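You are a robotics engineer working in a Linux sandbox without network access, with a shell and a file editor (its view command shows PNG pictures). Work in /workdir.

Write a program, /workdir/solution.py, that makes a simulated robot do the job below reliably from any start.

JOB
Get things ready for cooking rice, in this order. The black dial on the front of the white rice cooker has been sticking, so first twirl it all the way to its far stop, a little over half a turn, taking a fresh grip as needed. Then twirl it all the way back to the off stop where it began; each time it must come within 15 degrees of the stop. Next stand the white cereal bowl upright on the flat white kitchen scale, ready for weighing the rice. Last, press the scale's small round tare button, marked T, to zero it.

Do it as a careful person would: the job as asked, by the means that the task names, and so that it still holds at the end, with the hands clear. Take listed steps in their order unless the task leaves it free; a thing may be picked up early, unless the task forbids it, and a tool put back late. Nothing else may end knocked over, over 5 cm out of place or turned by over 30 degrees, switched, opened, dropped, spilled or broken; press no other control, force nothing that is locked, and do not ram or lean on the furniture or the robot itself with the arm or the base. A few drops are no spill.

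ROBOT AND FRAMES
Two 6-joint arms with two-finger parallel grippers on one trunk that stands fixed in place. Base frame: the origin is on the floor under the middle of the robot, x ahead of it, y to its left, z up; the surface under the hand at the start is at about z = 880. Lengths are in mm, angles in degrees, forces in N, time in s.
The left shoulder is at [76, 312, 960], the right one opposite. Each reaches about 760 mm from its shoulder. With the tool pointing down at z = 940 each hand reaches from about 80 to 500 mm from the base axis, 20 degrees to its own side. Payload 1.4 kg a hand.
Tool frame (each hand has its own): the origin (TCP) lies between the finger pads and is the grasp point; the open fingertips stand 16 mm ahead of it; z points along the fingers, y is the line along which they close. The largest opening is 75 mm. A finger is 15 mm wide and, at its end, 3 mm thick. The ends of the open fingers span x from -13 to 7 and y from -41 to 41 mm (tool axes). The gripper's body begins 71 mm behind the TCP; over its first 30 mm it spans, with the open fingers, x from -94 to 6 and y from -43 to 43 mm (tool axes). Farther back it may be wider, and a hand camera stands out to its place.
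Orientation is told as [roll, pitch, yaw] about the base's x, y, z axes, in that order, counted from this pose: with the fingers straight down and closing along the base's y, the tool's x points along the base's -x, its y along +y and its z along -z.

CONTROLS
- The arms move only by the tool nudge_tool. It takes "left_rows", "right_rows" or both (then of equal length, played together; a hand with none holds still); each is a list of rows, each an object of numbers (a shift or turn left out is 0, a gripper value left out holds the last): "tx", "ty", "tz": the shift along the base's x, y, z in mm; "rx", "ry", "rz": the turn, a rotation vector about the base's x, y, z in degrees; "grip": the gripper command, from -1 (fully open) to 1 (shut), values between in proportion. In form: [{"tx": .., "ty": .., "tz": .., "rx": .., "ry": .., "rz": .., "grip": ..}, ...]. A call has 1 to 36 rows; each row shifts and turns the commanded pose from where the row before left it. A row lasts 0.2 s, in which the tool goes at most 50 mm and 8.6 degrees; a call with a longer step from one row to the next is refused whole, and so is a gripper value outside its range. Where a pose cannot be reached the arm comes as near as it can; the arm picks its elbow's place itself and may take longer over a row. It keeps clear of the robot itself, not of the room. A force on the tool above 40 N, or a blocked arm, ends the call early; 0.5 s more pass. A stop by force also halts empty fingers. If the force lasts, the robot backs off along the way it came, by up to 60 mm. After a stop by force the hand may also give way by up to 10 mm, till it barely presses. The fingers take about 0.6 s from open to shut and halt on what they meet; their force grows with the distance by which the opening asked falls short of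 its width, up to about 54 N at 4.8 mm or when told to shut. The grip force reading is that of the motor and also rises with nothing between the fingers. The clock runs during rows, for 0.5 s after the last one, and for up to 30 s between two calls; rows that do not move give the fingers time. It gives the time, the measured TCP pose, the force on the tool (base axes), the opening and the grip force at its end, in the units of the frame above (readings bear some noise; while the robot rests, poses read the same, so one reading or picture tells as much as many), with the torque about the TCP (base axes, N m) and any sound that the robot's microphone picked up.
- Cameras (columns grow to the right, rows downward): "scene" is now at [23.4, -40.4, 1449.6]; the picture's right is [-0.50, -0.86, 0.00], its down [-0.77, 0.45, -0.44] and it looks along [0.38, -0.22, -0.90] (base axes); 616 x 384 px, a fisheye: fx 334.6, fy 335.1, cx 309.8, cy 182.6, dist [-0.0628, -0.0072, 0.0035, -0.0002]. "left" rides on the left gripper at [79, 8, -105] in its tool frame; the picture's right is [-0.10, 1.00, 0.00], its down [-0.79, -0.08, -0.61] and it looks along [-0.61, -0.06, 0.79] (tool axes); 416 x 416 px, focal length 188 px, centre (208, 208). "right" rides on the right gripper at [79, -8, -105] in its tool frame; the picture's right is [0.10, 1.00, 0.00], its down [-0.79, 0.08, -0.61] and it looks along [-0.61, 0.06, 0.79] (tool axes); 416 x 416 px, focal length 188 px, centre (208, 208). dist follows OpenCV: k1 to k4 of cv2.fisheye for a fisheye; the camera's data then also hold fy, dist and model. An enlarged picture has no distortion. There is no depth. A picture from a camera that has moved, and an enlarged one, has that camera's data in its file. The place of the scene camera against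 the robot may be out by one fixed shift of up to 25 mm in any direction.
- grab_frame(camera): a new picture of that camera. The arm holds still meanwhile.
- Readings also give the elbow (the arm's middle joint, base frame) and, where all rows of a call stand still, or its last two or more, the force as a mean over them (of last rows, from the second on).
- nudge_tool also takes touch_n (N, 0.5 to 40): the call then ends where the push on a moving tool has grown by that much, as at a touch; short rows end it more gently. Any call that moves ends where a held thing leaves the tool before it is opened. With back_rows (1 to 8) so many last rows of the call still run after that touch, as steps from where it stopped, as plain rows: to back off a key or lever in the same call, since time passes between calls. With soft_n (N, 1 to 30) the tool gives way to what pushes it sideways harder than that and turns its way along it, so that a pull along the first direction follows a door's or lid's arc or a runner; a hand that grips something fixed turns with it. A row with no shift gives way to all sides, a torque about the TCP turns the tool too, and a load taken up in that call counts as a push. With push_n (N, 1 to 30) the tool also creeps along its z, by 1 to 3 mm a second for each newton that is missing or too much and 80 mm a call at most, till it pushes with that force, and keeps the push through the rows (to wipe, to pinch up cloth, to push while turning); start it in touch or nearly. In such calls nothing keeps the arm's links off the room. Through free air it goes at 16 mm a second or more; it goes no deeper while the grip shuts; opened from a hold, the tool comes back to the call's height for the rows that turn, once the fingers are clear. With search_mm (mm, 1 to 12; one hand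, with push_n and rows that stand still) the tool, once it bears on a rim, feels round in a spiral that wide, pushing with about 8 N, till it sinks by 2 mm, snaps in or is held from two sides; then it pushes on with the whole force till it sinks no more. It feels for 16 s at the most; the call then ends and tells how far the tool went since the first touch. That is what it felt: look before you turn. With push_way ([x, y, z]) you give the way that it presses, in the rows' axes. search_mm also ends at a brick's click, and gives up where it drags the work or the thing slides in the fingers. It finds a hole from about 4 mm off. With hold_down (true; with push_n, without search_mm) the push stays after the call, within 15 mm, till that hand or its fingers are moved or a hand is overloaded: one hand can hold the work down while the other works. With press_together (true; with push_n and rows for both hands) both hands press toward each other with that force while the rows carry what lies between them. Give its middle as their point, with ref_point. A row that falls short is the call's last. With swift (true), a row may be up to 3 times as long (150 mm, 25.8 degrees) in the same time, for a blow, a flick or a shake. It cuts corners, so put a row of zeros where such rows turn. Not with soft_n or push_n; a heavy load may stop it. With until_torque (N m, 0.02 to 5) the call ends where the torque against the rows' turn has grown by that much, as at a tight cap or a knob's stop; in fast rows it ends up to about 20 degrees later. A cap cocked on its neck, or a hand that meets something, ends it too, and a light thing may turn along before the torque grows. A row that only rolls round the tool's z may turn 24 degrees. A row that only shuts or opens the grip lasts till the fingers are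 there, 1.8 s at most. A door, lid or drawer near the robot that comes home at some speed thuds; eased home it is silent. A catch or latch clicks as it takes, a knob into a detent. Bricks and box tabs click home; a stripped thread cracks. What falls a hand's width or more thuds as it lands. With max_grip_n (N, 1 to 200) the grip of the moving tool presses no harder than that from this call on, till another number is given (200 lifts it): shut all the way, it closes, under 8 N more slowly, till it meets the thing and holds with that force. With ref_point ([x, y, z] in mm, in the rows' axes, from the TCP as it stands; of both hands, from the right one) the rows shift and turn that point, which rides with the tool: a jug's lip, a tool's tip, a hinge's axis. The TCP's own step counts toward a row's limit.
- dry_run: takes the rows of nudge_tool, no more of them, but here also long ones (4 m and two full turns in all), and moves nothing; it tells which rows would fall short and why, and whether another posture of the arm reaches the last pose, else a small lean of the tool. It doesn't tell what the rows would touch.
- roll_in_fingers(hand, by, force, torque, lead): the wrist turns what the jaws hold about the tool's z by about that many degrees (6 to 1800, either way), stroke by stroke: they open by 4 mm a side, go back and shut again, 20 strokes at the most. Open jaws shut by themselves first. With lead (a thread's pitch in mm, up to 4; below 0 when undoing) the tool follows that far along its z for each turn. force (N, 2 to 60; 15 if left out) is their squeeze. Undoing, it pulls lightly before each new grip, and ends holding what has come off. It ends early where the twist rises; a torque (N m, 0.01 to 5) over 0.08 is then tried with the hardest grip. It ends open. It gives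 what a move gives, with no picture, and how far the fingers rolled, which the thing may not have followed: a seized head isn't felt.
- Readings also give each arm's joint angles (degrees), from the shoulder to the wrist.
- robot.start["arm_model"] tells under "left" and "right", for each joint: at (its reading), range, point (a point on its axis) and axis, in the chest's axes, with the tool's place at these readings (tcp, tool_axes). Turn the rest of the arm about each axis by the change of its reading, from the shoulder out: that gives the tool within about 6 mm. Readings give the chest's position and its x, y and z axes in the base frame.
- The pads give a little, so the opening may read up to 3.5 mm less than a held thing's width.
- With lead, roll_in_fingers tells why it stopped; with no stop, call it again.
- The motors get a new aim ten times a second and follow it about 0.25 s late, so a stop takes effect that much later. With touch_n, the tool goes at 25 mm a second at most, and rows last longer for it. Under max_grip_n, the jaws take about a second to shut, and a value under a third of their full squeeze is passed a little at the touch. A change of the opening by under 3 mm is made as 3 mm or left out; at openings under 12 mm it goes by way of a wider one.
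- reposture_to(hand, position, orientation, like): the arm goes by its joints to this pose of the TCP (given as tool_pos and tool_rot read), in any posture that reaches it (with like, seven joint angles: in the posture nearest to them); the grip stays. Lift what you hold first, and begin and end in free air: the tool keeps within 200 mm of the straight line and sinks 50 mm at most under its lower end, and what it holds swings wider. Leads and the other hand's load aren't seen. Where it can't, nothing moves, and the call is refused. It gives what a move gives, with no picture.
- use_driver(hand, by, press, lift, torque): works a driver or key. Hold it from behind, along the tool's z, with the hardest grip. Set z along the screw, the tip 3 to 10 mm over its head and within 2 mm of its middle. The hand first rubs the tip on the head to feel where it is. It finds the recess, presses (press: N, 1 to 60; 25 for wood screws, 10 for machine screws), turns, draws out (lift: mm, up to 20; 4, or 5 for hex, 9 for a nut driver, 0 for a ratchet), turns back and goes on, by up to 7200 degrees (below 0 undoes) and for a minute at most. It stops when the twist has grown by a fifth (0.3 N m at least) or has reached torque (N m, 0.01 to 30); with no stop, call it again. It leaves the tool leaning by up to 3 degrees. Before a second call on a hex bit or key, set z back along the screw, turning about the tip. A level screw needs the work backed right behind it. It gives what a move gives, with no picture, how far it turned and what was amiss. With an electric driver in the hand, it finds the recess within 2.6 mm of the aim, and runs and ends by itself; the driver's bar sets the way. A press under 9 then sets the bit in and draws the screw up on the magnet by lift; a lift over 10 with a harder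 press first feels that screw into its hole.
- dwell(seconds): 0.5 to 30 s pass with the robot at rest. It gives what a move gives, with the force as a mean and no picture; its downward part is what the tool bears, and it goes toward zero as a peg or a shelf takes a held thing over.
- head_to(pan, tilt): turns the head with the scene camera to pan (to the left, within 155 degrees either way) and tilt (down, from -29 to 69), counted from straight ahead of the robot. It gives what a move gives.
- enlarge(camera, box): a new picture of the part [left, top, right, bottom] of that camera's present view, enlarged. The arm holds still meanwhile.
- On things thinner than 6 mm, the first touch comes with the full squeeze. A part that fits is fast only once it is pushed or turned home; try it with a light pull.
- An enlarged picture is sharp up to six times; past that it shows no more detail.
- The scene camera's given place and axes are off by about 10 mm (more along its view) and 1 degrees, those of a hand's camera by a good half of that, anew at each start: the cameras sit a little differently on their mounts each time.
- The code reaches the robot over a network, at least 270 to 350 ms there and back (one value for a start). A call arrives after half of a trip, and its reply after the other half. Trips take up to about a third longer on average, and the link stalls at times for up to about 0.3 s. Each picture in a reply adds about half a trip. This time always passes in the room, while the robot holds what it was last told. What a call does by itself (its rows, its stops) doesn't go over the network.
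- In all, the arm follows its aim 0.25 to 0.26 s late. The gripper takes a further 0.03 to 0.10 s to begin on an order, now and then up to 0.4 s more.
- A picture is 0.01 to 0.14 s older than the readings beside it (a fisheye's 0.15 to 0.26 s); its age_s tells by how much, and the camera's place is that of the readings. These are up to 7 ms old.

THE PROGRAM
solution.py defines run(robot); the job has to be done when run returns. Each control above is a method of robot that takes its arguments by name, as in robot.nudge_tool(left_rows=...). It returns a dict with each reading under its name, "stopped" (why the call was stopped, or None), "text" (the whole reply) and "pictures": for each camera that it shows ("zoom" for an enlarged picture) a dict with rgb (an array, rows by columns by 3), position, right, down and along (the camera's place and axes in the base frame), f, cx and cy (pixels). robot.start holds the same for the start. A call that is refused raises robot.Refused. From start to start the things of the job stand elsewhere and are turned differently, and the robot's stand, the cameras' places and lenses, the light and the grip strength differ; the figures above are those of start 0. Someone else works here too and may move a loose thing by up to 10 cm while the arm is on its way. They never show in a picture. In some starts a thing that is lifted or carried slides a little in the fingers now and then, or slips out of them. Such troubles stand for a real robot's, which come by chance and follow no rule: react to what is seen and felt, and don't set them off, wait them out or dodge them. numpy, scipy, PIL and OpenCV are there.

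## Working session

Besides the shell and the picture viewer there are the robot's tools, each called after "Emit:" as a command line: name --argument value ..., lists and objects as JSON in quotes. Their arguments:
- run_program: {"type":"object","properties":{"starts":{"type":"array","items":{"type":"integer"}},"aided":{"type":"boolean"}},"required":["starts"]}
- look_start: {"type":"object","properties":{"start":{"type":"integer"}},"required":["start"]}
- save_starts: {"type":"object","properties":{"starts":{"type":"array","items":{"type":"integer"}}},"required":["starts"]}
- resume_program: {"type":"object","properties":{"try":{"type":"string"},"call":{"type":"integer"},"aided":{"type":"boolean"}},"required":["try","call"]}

Start 0 reads:
time_s: 0.0
left_tool_pos: [241.2, 463.3, 1034.6]
left_tool_rot: [0.5, -1.4, 0.1]
left_ft_force: [-0.2, -0.6, -0.2]
left_moment: [-0.02, -0.01, -0.03]
left_finger_gap: 75.1
left_grasp_force: 0.1
left_joint angles: [-36.2, 1.2, 0.0, 90.6, 86.7, 89.6, -36.1]
left_elbow: [80.9, 315.1, 1224.2]
right_tool_pos: [492.8, -302.9, 1035.4]
right_tool_rot: [-0.4, -27.8, 0.2]
right_ft_force: [0.2, 0.5, -0.4]
right_moment: [-0.03, -0.02, -0.02]
right_finger_gap: 75.1
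right_grasp_force: 0.1
right_joint angles: [-0.3, 21.1, 0.0, 68.3, 62.7, 90.2, -0.4]
right_elbow: [175.0, -300.1, 1206.2]
chest position: [0.0, -0.1, 960.0]
chest axes: [[1.0, 0.0, 0.0], [0.0, 1.0, 0.0], [0.0, 0.0, 1.0]]
head pan, tilt: [-30.2, 63.6]
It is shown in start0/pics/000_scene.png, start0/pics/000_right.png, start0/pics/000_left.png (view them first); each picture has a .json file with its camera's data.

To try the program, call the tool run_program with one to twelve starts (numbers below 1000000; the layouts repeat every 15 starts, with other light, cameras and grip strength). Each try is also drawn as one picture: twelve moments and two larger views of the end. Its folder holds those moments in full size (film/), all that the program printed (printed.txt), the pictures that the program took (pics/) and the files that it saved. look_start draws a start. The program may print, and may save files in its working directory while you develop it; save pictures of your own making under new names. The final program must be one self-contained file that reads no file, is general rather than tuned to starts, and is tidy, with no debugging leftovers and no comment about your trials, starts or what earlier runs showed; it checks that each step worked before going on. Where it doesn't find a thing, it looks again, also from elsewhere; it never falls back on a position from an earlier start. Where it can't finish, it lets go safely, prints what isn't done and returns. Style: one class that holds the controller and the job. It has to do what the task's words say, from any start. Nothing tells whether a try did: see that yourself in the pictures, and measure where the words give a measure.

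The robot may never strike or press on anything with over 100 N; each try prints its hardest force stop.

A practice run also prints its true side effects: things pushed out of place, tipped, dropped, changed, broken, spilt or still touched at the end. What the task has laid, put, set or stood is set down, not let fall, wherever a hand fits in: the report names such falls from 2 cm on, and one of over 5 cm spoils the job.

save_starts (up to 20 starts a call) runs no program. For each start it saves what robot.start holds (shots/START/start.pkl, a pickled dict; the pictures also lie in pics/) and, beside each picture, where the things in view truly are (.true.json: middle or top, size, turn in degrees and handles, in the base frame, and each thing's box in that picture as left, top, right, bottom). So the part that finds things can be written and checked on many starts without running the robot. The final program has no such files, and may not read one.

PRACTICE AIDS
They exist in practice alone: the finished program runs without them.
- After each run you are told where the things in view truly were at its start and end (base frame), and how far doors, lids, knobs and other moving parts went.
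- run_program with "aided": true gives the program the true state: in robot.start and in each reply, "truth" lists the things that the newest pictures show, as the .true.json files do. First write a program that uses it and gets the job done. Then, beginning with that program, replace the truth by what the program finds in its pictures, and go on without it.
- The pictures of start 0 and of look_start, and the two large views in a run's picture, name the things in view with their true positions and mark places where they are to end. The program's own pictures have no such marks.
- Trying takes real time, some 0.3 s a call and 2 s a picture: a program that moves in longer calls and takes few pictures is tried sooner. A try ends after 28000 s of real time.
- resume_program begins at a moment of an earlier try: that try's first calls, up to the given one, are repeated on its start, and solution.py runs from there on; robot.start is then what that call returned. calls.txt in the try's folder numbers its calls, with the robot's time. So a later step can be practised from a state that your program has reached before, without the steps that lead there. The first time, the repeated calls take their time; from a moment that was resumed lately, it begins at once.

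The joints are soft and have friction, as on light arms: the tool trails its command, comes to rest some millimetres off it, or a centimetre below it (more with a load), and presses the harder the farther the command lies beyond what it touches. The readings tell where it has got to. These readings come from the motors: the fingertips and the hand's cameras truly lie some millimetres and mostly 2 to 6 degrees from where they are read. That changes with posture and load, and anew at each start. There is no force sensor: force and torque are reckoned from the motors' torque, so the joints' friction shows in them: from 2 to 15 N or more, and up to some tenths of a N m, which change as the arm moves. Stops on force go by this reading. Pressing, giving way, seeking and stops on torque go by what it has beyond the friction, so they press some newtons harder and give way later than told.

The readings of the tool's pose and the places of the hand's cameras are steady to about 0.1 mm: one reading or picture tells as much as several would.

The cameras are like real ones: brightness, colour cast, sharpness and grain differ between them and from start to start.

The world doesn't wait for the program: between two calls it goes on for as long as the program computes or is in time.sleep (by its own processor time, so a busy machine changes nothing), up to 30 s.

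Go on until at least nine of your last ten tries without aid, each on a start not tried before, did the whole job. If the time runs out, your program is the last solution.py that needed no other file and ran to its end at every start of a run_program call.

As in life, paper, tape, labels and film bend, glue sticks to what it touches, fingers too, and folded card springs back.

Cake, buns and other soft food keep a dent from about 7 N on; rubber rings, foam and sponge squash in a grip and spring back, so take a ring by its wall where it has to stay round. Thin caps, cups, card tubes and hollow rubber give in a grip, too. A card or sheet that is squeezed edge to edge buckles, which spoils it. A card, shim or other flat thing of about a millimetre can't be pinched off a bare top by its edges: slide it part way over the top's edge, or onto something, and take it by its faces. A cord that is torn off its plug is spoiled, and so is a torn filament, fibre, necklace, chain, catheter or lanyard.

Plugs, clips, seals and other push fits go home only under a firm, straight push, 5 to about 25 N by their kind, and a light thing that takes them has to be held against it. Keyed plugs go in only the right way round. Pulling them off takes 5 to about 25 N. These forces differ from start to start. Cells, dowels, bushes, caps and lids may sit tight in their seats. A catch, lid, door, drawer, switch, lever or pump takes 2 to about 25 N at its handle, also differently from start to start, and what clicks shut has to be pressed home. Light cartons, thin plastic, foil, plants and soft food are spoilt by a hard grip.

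```bash
cd /workdir; ls -laR . | head -50; cat start0/pics/*.json; nproc; python3 -V
```

```text
.:
total 16
drwxr-xr-x  4 agent agent 4096 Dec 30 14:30 .
drwxr-xr-x 22 root  root  4096 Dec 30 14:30 ..
drwxr-xr-x  2 agent agent 4096 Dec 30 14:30 pics
drwxr-xr-x  3 agent agent 4096 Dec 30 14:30 start0

./pics:
total 8
drwxr-xr-x 2 agent agent 4096 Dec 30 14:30 .
drwxr-xr-x 4 agent agent 4096 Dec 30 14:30 ..

./start0:
total 12
drwxr-xr-x 3 agent agent 4096 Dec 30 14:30 .
drwxr-xr-x 4 agent agent 4096 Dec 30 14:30 ..
drwxr-xr-x 2 agent agent 4096 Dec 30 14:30 pics

./start0/pics:
total 832
drwxr-xr-x 2 agent agent   4096 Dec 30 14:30 .
drwxr-xr-x 3 agent agent   4096 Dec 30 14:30 ..
-rw-r--r-- 1 agent agent    197 Jan  1  1970 000_left.json
-rw-r--r-- 1 agent agent 225988 Jan  1  1970 000_left.png
-rw-r--r-- 1 agent agent    196 Jan  1  1970 000_right.json
-rw-r--r-- 1 agent agent 247353 Jan  1  1970 000_right.png
-rw-r--r-- 1 agent agent    273 Jan  1  1970 000_scene.json
-rw-r--r-- 1 agent agent 348323 Jan  1  1970 000_scene.png
{"position": [160.5, 470.7, 1137.1], "right": [0.0951, 0.9954, 0.0122], "down": [0.7718, -0.0815, 0.6305], "along": [0.6287, -0.0505, -0.7761], "f": 187.5, "cx": 208.0, "cy": 208.0, "age_s": 0.033}{"position": [373.7, -309.8, 1090.8], "right": [-0.0859, 0.995, -0.0512], "down": [0.4102, 0.0821, 0.9083], "along": [0.9079, 0.0571, -0.4152], "f": 187.5, "cx": 208.0, "cy": 208.0, "age_s": 0.03}{"position": [23.4, -40.4, 1449.6], "right": [-0.5033, -0.8641, 0.0], "down": [-0.7739, 0.4507, -0.4449], "along": [0.3845, -0.2239, -0.8956], "f": 334.6, "cx": 309.8, "cy": 182.6, "fy": 335.1, "dist": [-0.0628, -0.0072, 0.0035, -0.0002], "model": "fisheye", "age_s": 0.17}2
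Python 3.13.15
```

View /workdir/start0/pics/000_scene.png

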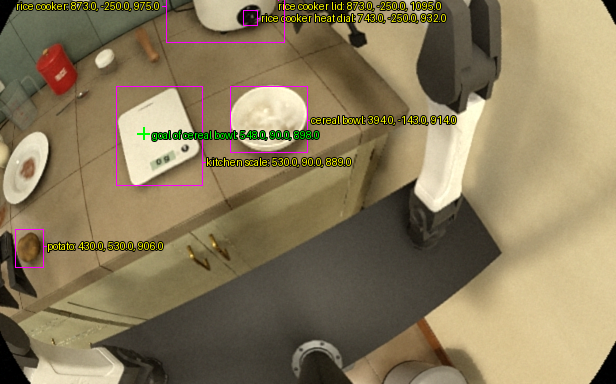

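View /workdir/start0/pics/000_right.png

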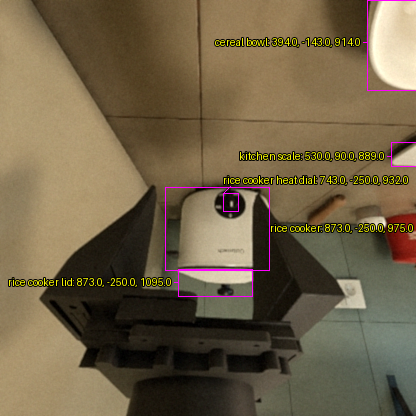

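View /workdir/start0/pics/000_left.png

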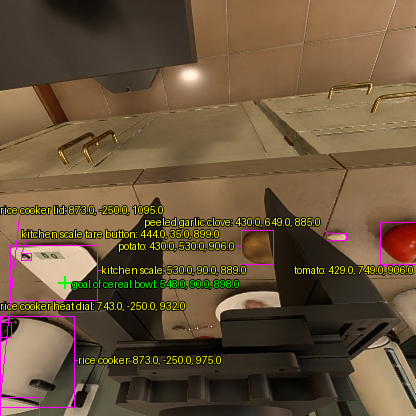

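Emit:
save_starts --starts '[0,1,2,3,4,5,6,7,8,9,10,11,12,13,14]'

```text
shots/0: start.pkl, pics/000_scene.true.json, pics/000_right.true.json, pics/000_left.true.json
shots/1: start.pkl, pics/000_scene.true.json, pics/000_right.true.json, pics/000_left.true.json
shots/2: start.pkl, pics/000_scene.true.json, pics/000_right.true.json, pics/000_left.true.json
shots/3: start.pkl, pics/000_scene.true.json, pics/000_right.true.json, pics/000_left.true.json
shots/4: start.pkl, pics/000_scene.true.json, pics/000_right.true.json, pics/000_left.true.json
shots/5: start.pkl, pics/000_scene.true.json, pics/000_right.true.json, pics/000_left.true.json
shots/6: start.pkl, pics/000_scene.true.json, pics/000_right.true.json, pics/000_left.true.json
shots/7: start.pkl, pics/000_scene.true.json, pics/000_right.true.json, pics/000_left.true.json
shots/8: start.pkl, pics/000_scene.true.json, pics/000_right.true.json, pics/000_left.true.json
shots/9: start.pkl, pics/000_scene.true.json, pics/000_right.true.json, pics/000_left.true.json
shots/10: start.pkl, pics/000_scene.true.json, pics/000_right.true.json, pics/000_left.true.json
shots/11: start.pkl, pics/000_scene.true.json, pics/000_right.true.json, pics/000_left.true.json
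shots/12: start.pkl, pics/000_scene.true.json, pics/000_right.true.json, pics/000_left.true.json
shots/13: start.pkl, pics/000_scene.true.json, pics/000_right.true.json, pics/000_left.true.json
shots/14: start.pkl, pics/000_scene.true.json, pics/000_right.true.json, pics/000_left.true.json
```

```bash
cd /workdir; ls shots/0/pics; cat shots/0/pics/000_scene.true.json; echo; cat shots/0/pics/000_left.true.json; echo; python3 -c "
import pickle,pprint
s=pickle.load(open('shots/0/start.pkl','rb'))
for k,v in s.items():
    if k=='pictures':
        for c,p in v.items(): print(c,{a:(b if a!='rgb' else b.shape) for a,b in p.items()})
    else: print(k); pprint.pprint(v,width=200)
"
```

```text
000_left.json
000_left.png
000_left.true.json
000_right.json
000_right.png
000_right.true.json
000_scene.json
000_scene.png
000_scene.true.json
{"time_s": 0.0, "things": [{"name": "rice cooker heat dial", "centre": [743.0, -250.0, 932.0], "handles": [[744.0, -250.0, 932.0]], "moves": "turns", "axis": [-1.0, 0.0, 0.0], "pivot": [753.0, -250.0, 932.0], "now": 210.0, "shut_open": [210.0, 0.0], "box": [243, 10, 257, 25]}, {"name": "cereal bowl", "centre": [394.0, -143.0, 914.0], "size": [150.0, 148.0, 68.0], "yaw": 67.0, "tilt": 0, "foot_top_z": [880.0, 948.0], "box": [230, 86, 307, 152]}, {"name": "kitchen scale pan", "top": [548.0, 90.0, 898.0], "size": [146.0, 140.0], "yaw": -90.0}, {"name": "kitchen scale tare button", "centre": [444.0, 35.0, 899.0], "handles": [[444.0, 35.0, 901.0]], "moves": "slides", "axis": [0.0, 0.0, -1.0], "now": -0.0, "shut_open": [0.0, 2.0]}, {"name": "potato", "centre": [430.0, 530.0, 906.0], "size": [91.0, 66.0, 53.0], "yaw": -90.0, "tilt": 0, "foot_top_z": [880.0, 933.0], "box": [15, 229, 43, 267]}, {"name": "peeled garlic clove", "centre": [430.0, 649.0, 885.0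], "size": [30.0, 15.0, 11.0], "yaw": -90.0, "tilt": 1, "foot_top_z": [880.0, 891.0]}, {"name": "tomato", "centre": [429.0, 749.0, 906.0], "corners": [[458.0, 765.0, 913.0], [414.0, 777.0, 905.0], [400.0, 736.0, 905.0], [445.0, 720.0, 901.0]], "top_z": 931.0}, {"name": "rice cooker lid", "centre": [873.0, -250.0, 1095.0], "size": [240.0, 236.0, 63.0], "yaw": -90.0, "tilt": 0, "foot_top_z": [1063.0, 1126.0], "handles": [[873.0, -250.0, 1118.0]], "box": [182, -61, 274, -14]}, {"name": "rice cooker", "centre": [873.0, -250.0, 975.0], "size": [300.0, 236.0, 190.0], "yaw": -90.0, "tilt": 0, "foot_top_z": [880.0, 1070.0], "handles": [[873.0, -390.0, 1032.0], [873.0, -110.0, 1032.0]], "box": [166, -47, 284, 42]}, {"name": "kitchen scale", "centre": [530.0, 90.0, 889.0], "size": [170.0, 220.0, 18.0], "yaw": -90.0, "tilt": 0, "foot_top_z": [880.0, 898.0], "box": [116, 86, 202, 185]}]}
{"time_s": 0.0, "things": [{"name": "rice cooker heat dial", "centre": [743.0, -250.0, 932.0], "handles": [[744.0, -250.0, 932.0]], "moves": "turns", "axis": [-1.0, 0.0, 0.0], "pivot": [753.0, -250.0, 932.0], "now": 210.0, "shut_open": [210.0, 0.0], "box": [0, 322, 11, 337]}, {"name": "cereal bowl", "centre": [394.0, -143.0, 914.0], "size": [150.0, 148.0, 68.0], "yaw": 67.0, "tilt": 0, "foot_top_z": [880.0, 948.0]}, {"name": "kitchen scale pan", "top": [548.0, 90.0, 898.0], "size": [146.0, 140.0], "yaw": -90.0}, {"name": "kitchen scale tare button", "centre": [444.0, 35.0, 899.0], "handles": [[444.0, 35.0, 901.0]], "moves": "slides", "axis": [0.0, 0.0, -1.0], "now": -0.0, "shut_open": [0.0, 2.0], "box": [21, 253, 31, 260]}, {"name": "potato", "centre": [430.0, 530.0, 906.0], "size": [91.0, 66.0, 53.0], "yaw": -90.0, "tilt": 0, "foot_top_z": [880.0, 933.0], "box": [241, 230, 273, 264]}, {"name": "peeled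 garlic clove", "centre": [430.0, 649.0, 885.0], "size": [30.0, 15.0, 11.0], "yaw": -90.0, "tilt": 1, "foot_top_z": [880.0, 891.0], "box": [327, 233, 346, 240]}, {"name": "tomato", "centre": [429.0, 749.0, 906.0], "corners": [[458.0, 765.0, 913.0], [414.0, 777.0, 905.0], [400.0, 736.0, 905.0], [445.0, 720.0, 901.0]], "top_z": 931.0, "box": [380, 222, 416, 264]}, {"name": "rice cooker lid", "centre": [873.0, -250.0, 1095.0], "size": [240.0, 236.0, 63.0], "yaw": -90.0, "tilt": 0, "foot_top_z": [1063.0, 1126.0], "handles": [[873.0, -250.0, 1118.0]], "box": [0, 397, 39, 416]}, {"name": "rice cooker", "centre": [873.0, -250.0, 975.0], "size": [300.0, 236.0, 190.0], "yaw": -90.0, "tilt": 0, "foot_top_z": [880.0, 1070.0], "handles": [[873.0, -390.0, 1032.0], [873.0, -110.0, 1032.0]], "box": [0, 316, 74, 407]}, {"name": "kitchen scale", "centre": [530.0, 90.0, 889.0], "size": [170.0, 220.0, 18.0], "yaw": -90.0, "tilt": 0, "foot_top_z": [880.0, 898.0], "box": [10, 245, 97, 300]}]}
stopped
None
text
('time_s: 0.0\n'
 'left_tool_pos: [241.2, 463.3, 1034.6]\n'
 'left_tool_rot: [0.5, -1.4, 0.1]\n'
 'left_ft_force: [-0.2, -0.6, -0.2]\n'
 'left_moment: [-0.02, -0.01, -0.03]\n'
 'left_finger_gap: 75.1\n'
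 'left_grasp_force: 0.1\n'
 'left_joint angles: [-36.2, 1.2, 0.0, 90.6, 86.7, 89.6, -36.1]\n'
 'left_elbow: [80.9, 315.1, 1224.2]\n'
 'right_tool_pos: [492.8, -302.9, 1035.4]\n'
 'right_tool_rot: [-0.4, -27.8, 0.2]\n'
 'right_ft_force: [0.2, 0.5, -0.4]\n'
 'right_moment: [-0.03, -0.02, -0.02]\n'
 'right_finger_gap: 75.1\n'
 'right_grasp_force: 0.1\n'
 'right_joint angles: [-0.3, 21.1, 0.0, 68.3, 62.7, 90.2, -0.4]\n'
 'right_elbow: [175.0, -300.1, 1206.2]\n'
 'chest position: [0.0, -0.1, 960.0]\n'
 'chest axes: [[1.0, 0.0, 0.0], [0.0, 1.0, 0.0], [0.0, 0.0, 1.0]]\n'
 'head pan, tilt: [-30.2, 63.6]')
time_s
0.0
left_tool_pos
[241.2, 463.3, 1034.6]
left_tool_rot
[0.5, -1.4, 0.1]
left_ft_force
[-0.2, -0.6, -0.2]
left_moment
[-0.02, -0.01, -0.03]
left_finger_gap
75.1
left_grasp_force
0.1
left_joint angles
[-36.2, 1.2, 0.0, 90.6, 86.7, 89.6, -36.1]
left_elbow
[80.9, 315.1, 1224.2]
right_tool_pos
[492.8, -302.9, 1035.4]
right_tool_rot
[-0.4, -27.8, 0.2]
right_ft_force
[0.2, 0.5, -0.4]
right_moment
[-0.03, -0.02, -0.02]
right_finger_gap
75.1
right_grasp_force
0.1
right_joint angles
[-0.3, 21.1, 0.0, 68.3, 62.7, 90.2, -0.4]
right_elbow
[175.0, -300.1, 1206.2]
chest position
[0.0, -0.1, 960.0]
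chest axes
[[1.0, 0.0, 0.0], [0.0, 1.0, 0.0], [0.0, 0.0, 1.0]]
head pan, tilt
[-30.2, 63.6]
scene {'position': array([  23.4,  -40.4, 1449.6]), 'right': array([-0.5033, -0.8641,  0.    ]), 'down': array([-0.7739,  0.4507, -0.4449]), 'along': array([ 0.3845, -0.2239, -0.8956]), 'f': 334.6, 'cx': 309.8, 'cy': 182.6, 'fy': 335.1, 'dist': array([-0.0628, -0.0072,  0.0035, -0.0002]), 'model': 'fisheye', 'age_s': 0.17, 'rgb': (384, 616, 3)}
right {'position': array([ 373.7, -309.8, 1090.8]), 'right': array([-0.0859,  0.995 , -0.0512]), 'down': array([0.4102, 0.0821, 0.9083]), 'along': array([ 0.9079,  0.0571, -0.4152]), 'f': 187.5, 'cx': 208.0, 'cy': 208.0, 'age_s': 0.03, 'rgb': (416, 416, 3)}
left {'position': array([ 160.5,  470.7, 1137.1]), 'right': array([0.0951, 0.9954, 0.0122]), 'down': array([ 0.7718, -0.0815,  0.6305]), 'along': array([ 0.6287, -0.0505, -0.7761]), 'f': 187.5, 'cx': 208.0, 'cy': 208.0, 'age_s': 0.033, 'rgb': (416, 416, 3)}
arm_model
{'left': {'at': [-36.22, 1.2, 0.0, 90.64, 86.73, 89.59, -36.07],
          'axis': [[0.0, 0.0, -1.0], [-0.5909, 0.8067, 0.0], [0.0, 0.0, 0.0], [-0.5909, 0.8067, 0.0], [-0.5909, 0.8067, 0.0], [0.8065, 0.5908, 0.025], [-0.0244, -0.009, 0.9997]],
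          'point': [[60.0, 300.0, -40.9], [76.1, 311.8, 0.0], [76.1, 311.8, 0.0], [80.6, 315.1, 263.9], [279.7, 460.9, 316.0], [313.0, 485.3, 243.1], [282.0, 462.3, 206.8]],
          'range': [[-148.0, 173.0], [-88.0, 118.0], [0.0, 0.0], [2.0, 175.0], [-88.0, 88.0], [2.0, 178.0], [-118.0, 118.0]],
          'slides': [False, False, False, False, False, False, False],
          'tcp': [241.2, 463.4, 74.7],
          'tool_axes': [[-0.9997, -0.0025, -0.0244], [-0.0027, 1.0, 0.009], [0.0244, 0.009, -0.9997]]},
 'right': {'at': [-0.25, 21.12, 0.0, 68.34, 62.72, 90.22, -0.39],
           'axis': [[0.0, 0.0, 1.0], [0.0044, 1.0, 0.0], [0.0, 0.0, 0.0], [0.0044, 1.0, 0.0], [0.0044, 1.0, 0.0], [-0.8844, 0.0039, -0.4667], [0.4667, -0.0058, -0.8844]],
           'point': [[60.0, -300.0, -40.9], [80.0, -300.1, 0.0], [80.0, -300.1, 0.0], [175.1, -300.5, 246.3], [419.5, -301.6, 308.6], [489.0, -301.9, 261.6], [470.5, -301.9, 211.9]],
           'range': [[-148.0, 173.0], [-88.0, 118.0], [0.0, 0.0], [2.0, 175.0], [-88.0, 88.0], [2.0, 178.0], [-118.0, 118.0]],
           'slides': [False, False, False, False, False, False, False],
           'tcp': [492.7, -302.8, 75.5],
           'tool_axes': [[-0.8844, -0.0029, -0.4667], [0.0001, 1.0, -0.0065], [0.4667, -0.0058, -0.8844]]}}
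```

```bash
cd /workdir; python3 -c "
import pickle,numpy as np,cv2
ims=[]
for i in range(15):
    s=pickle.load(open(f'shots/{i}/start.pkl','rb'))
    im=s['pictures']['scene']['rgb'][:,:,::-1].copy()
    cv2.putText(im,str(i),(10,370),0,1,(0,255,255),2)
    ims.append(im)
ims.append(ims[0]*0)
for k in range(2):
    a=ims[k*8:k*8+8]+[ims[0]*0]
    cv2.imwrite(f'/tmp/m{k}.png',np.vstack([np.hstack(a[j*3:j*3+3]) for j in range(3)]))
"
```

```text
(no output)
```

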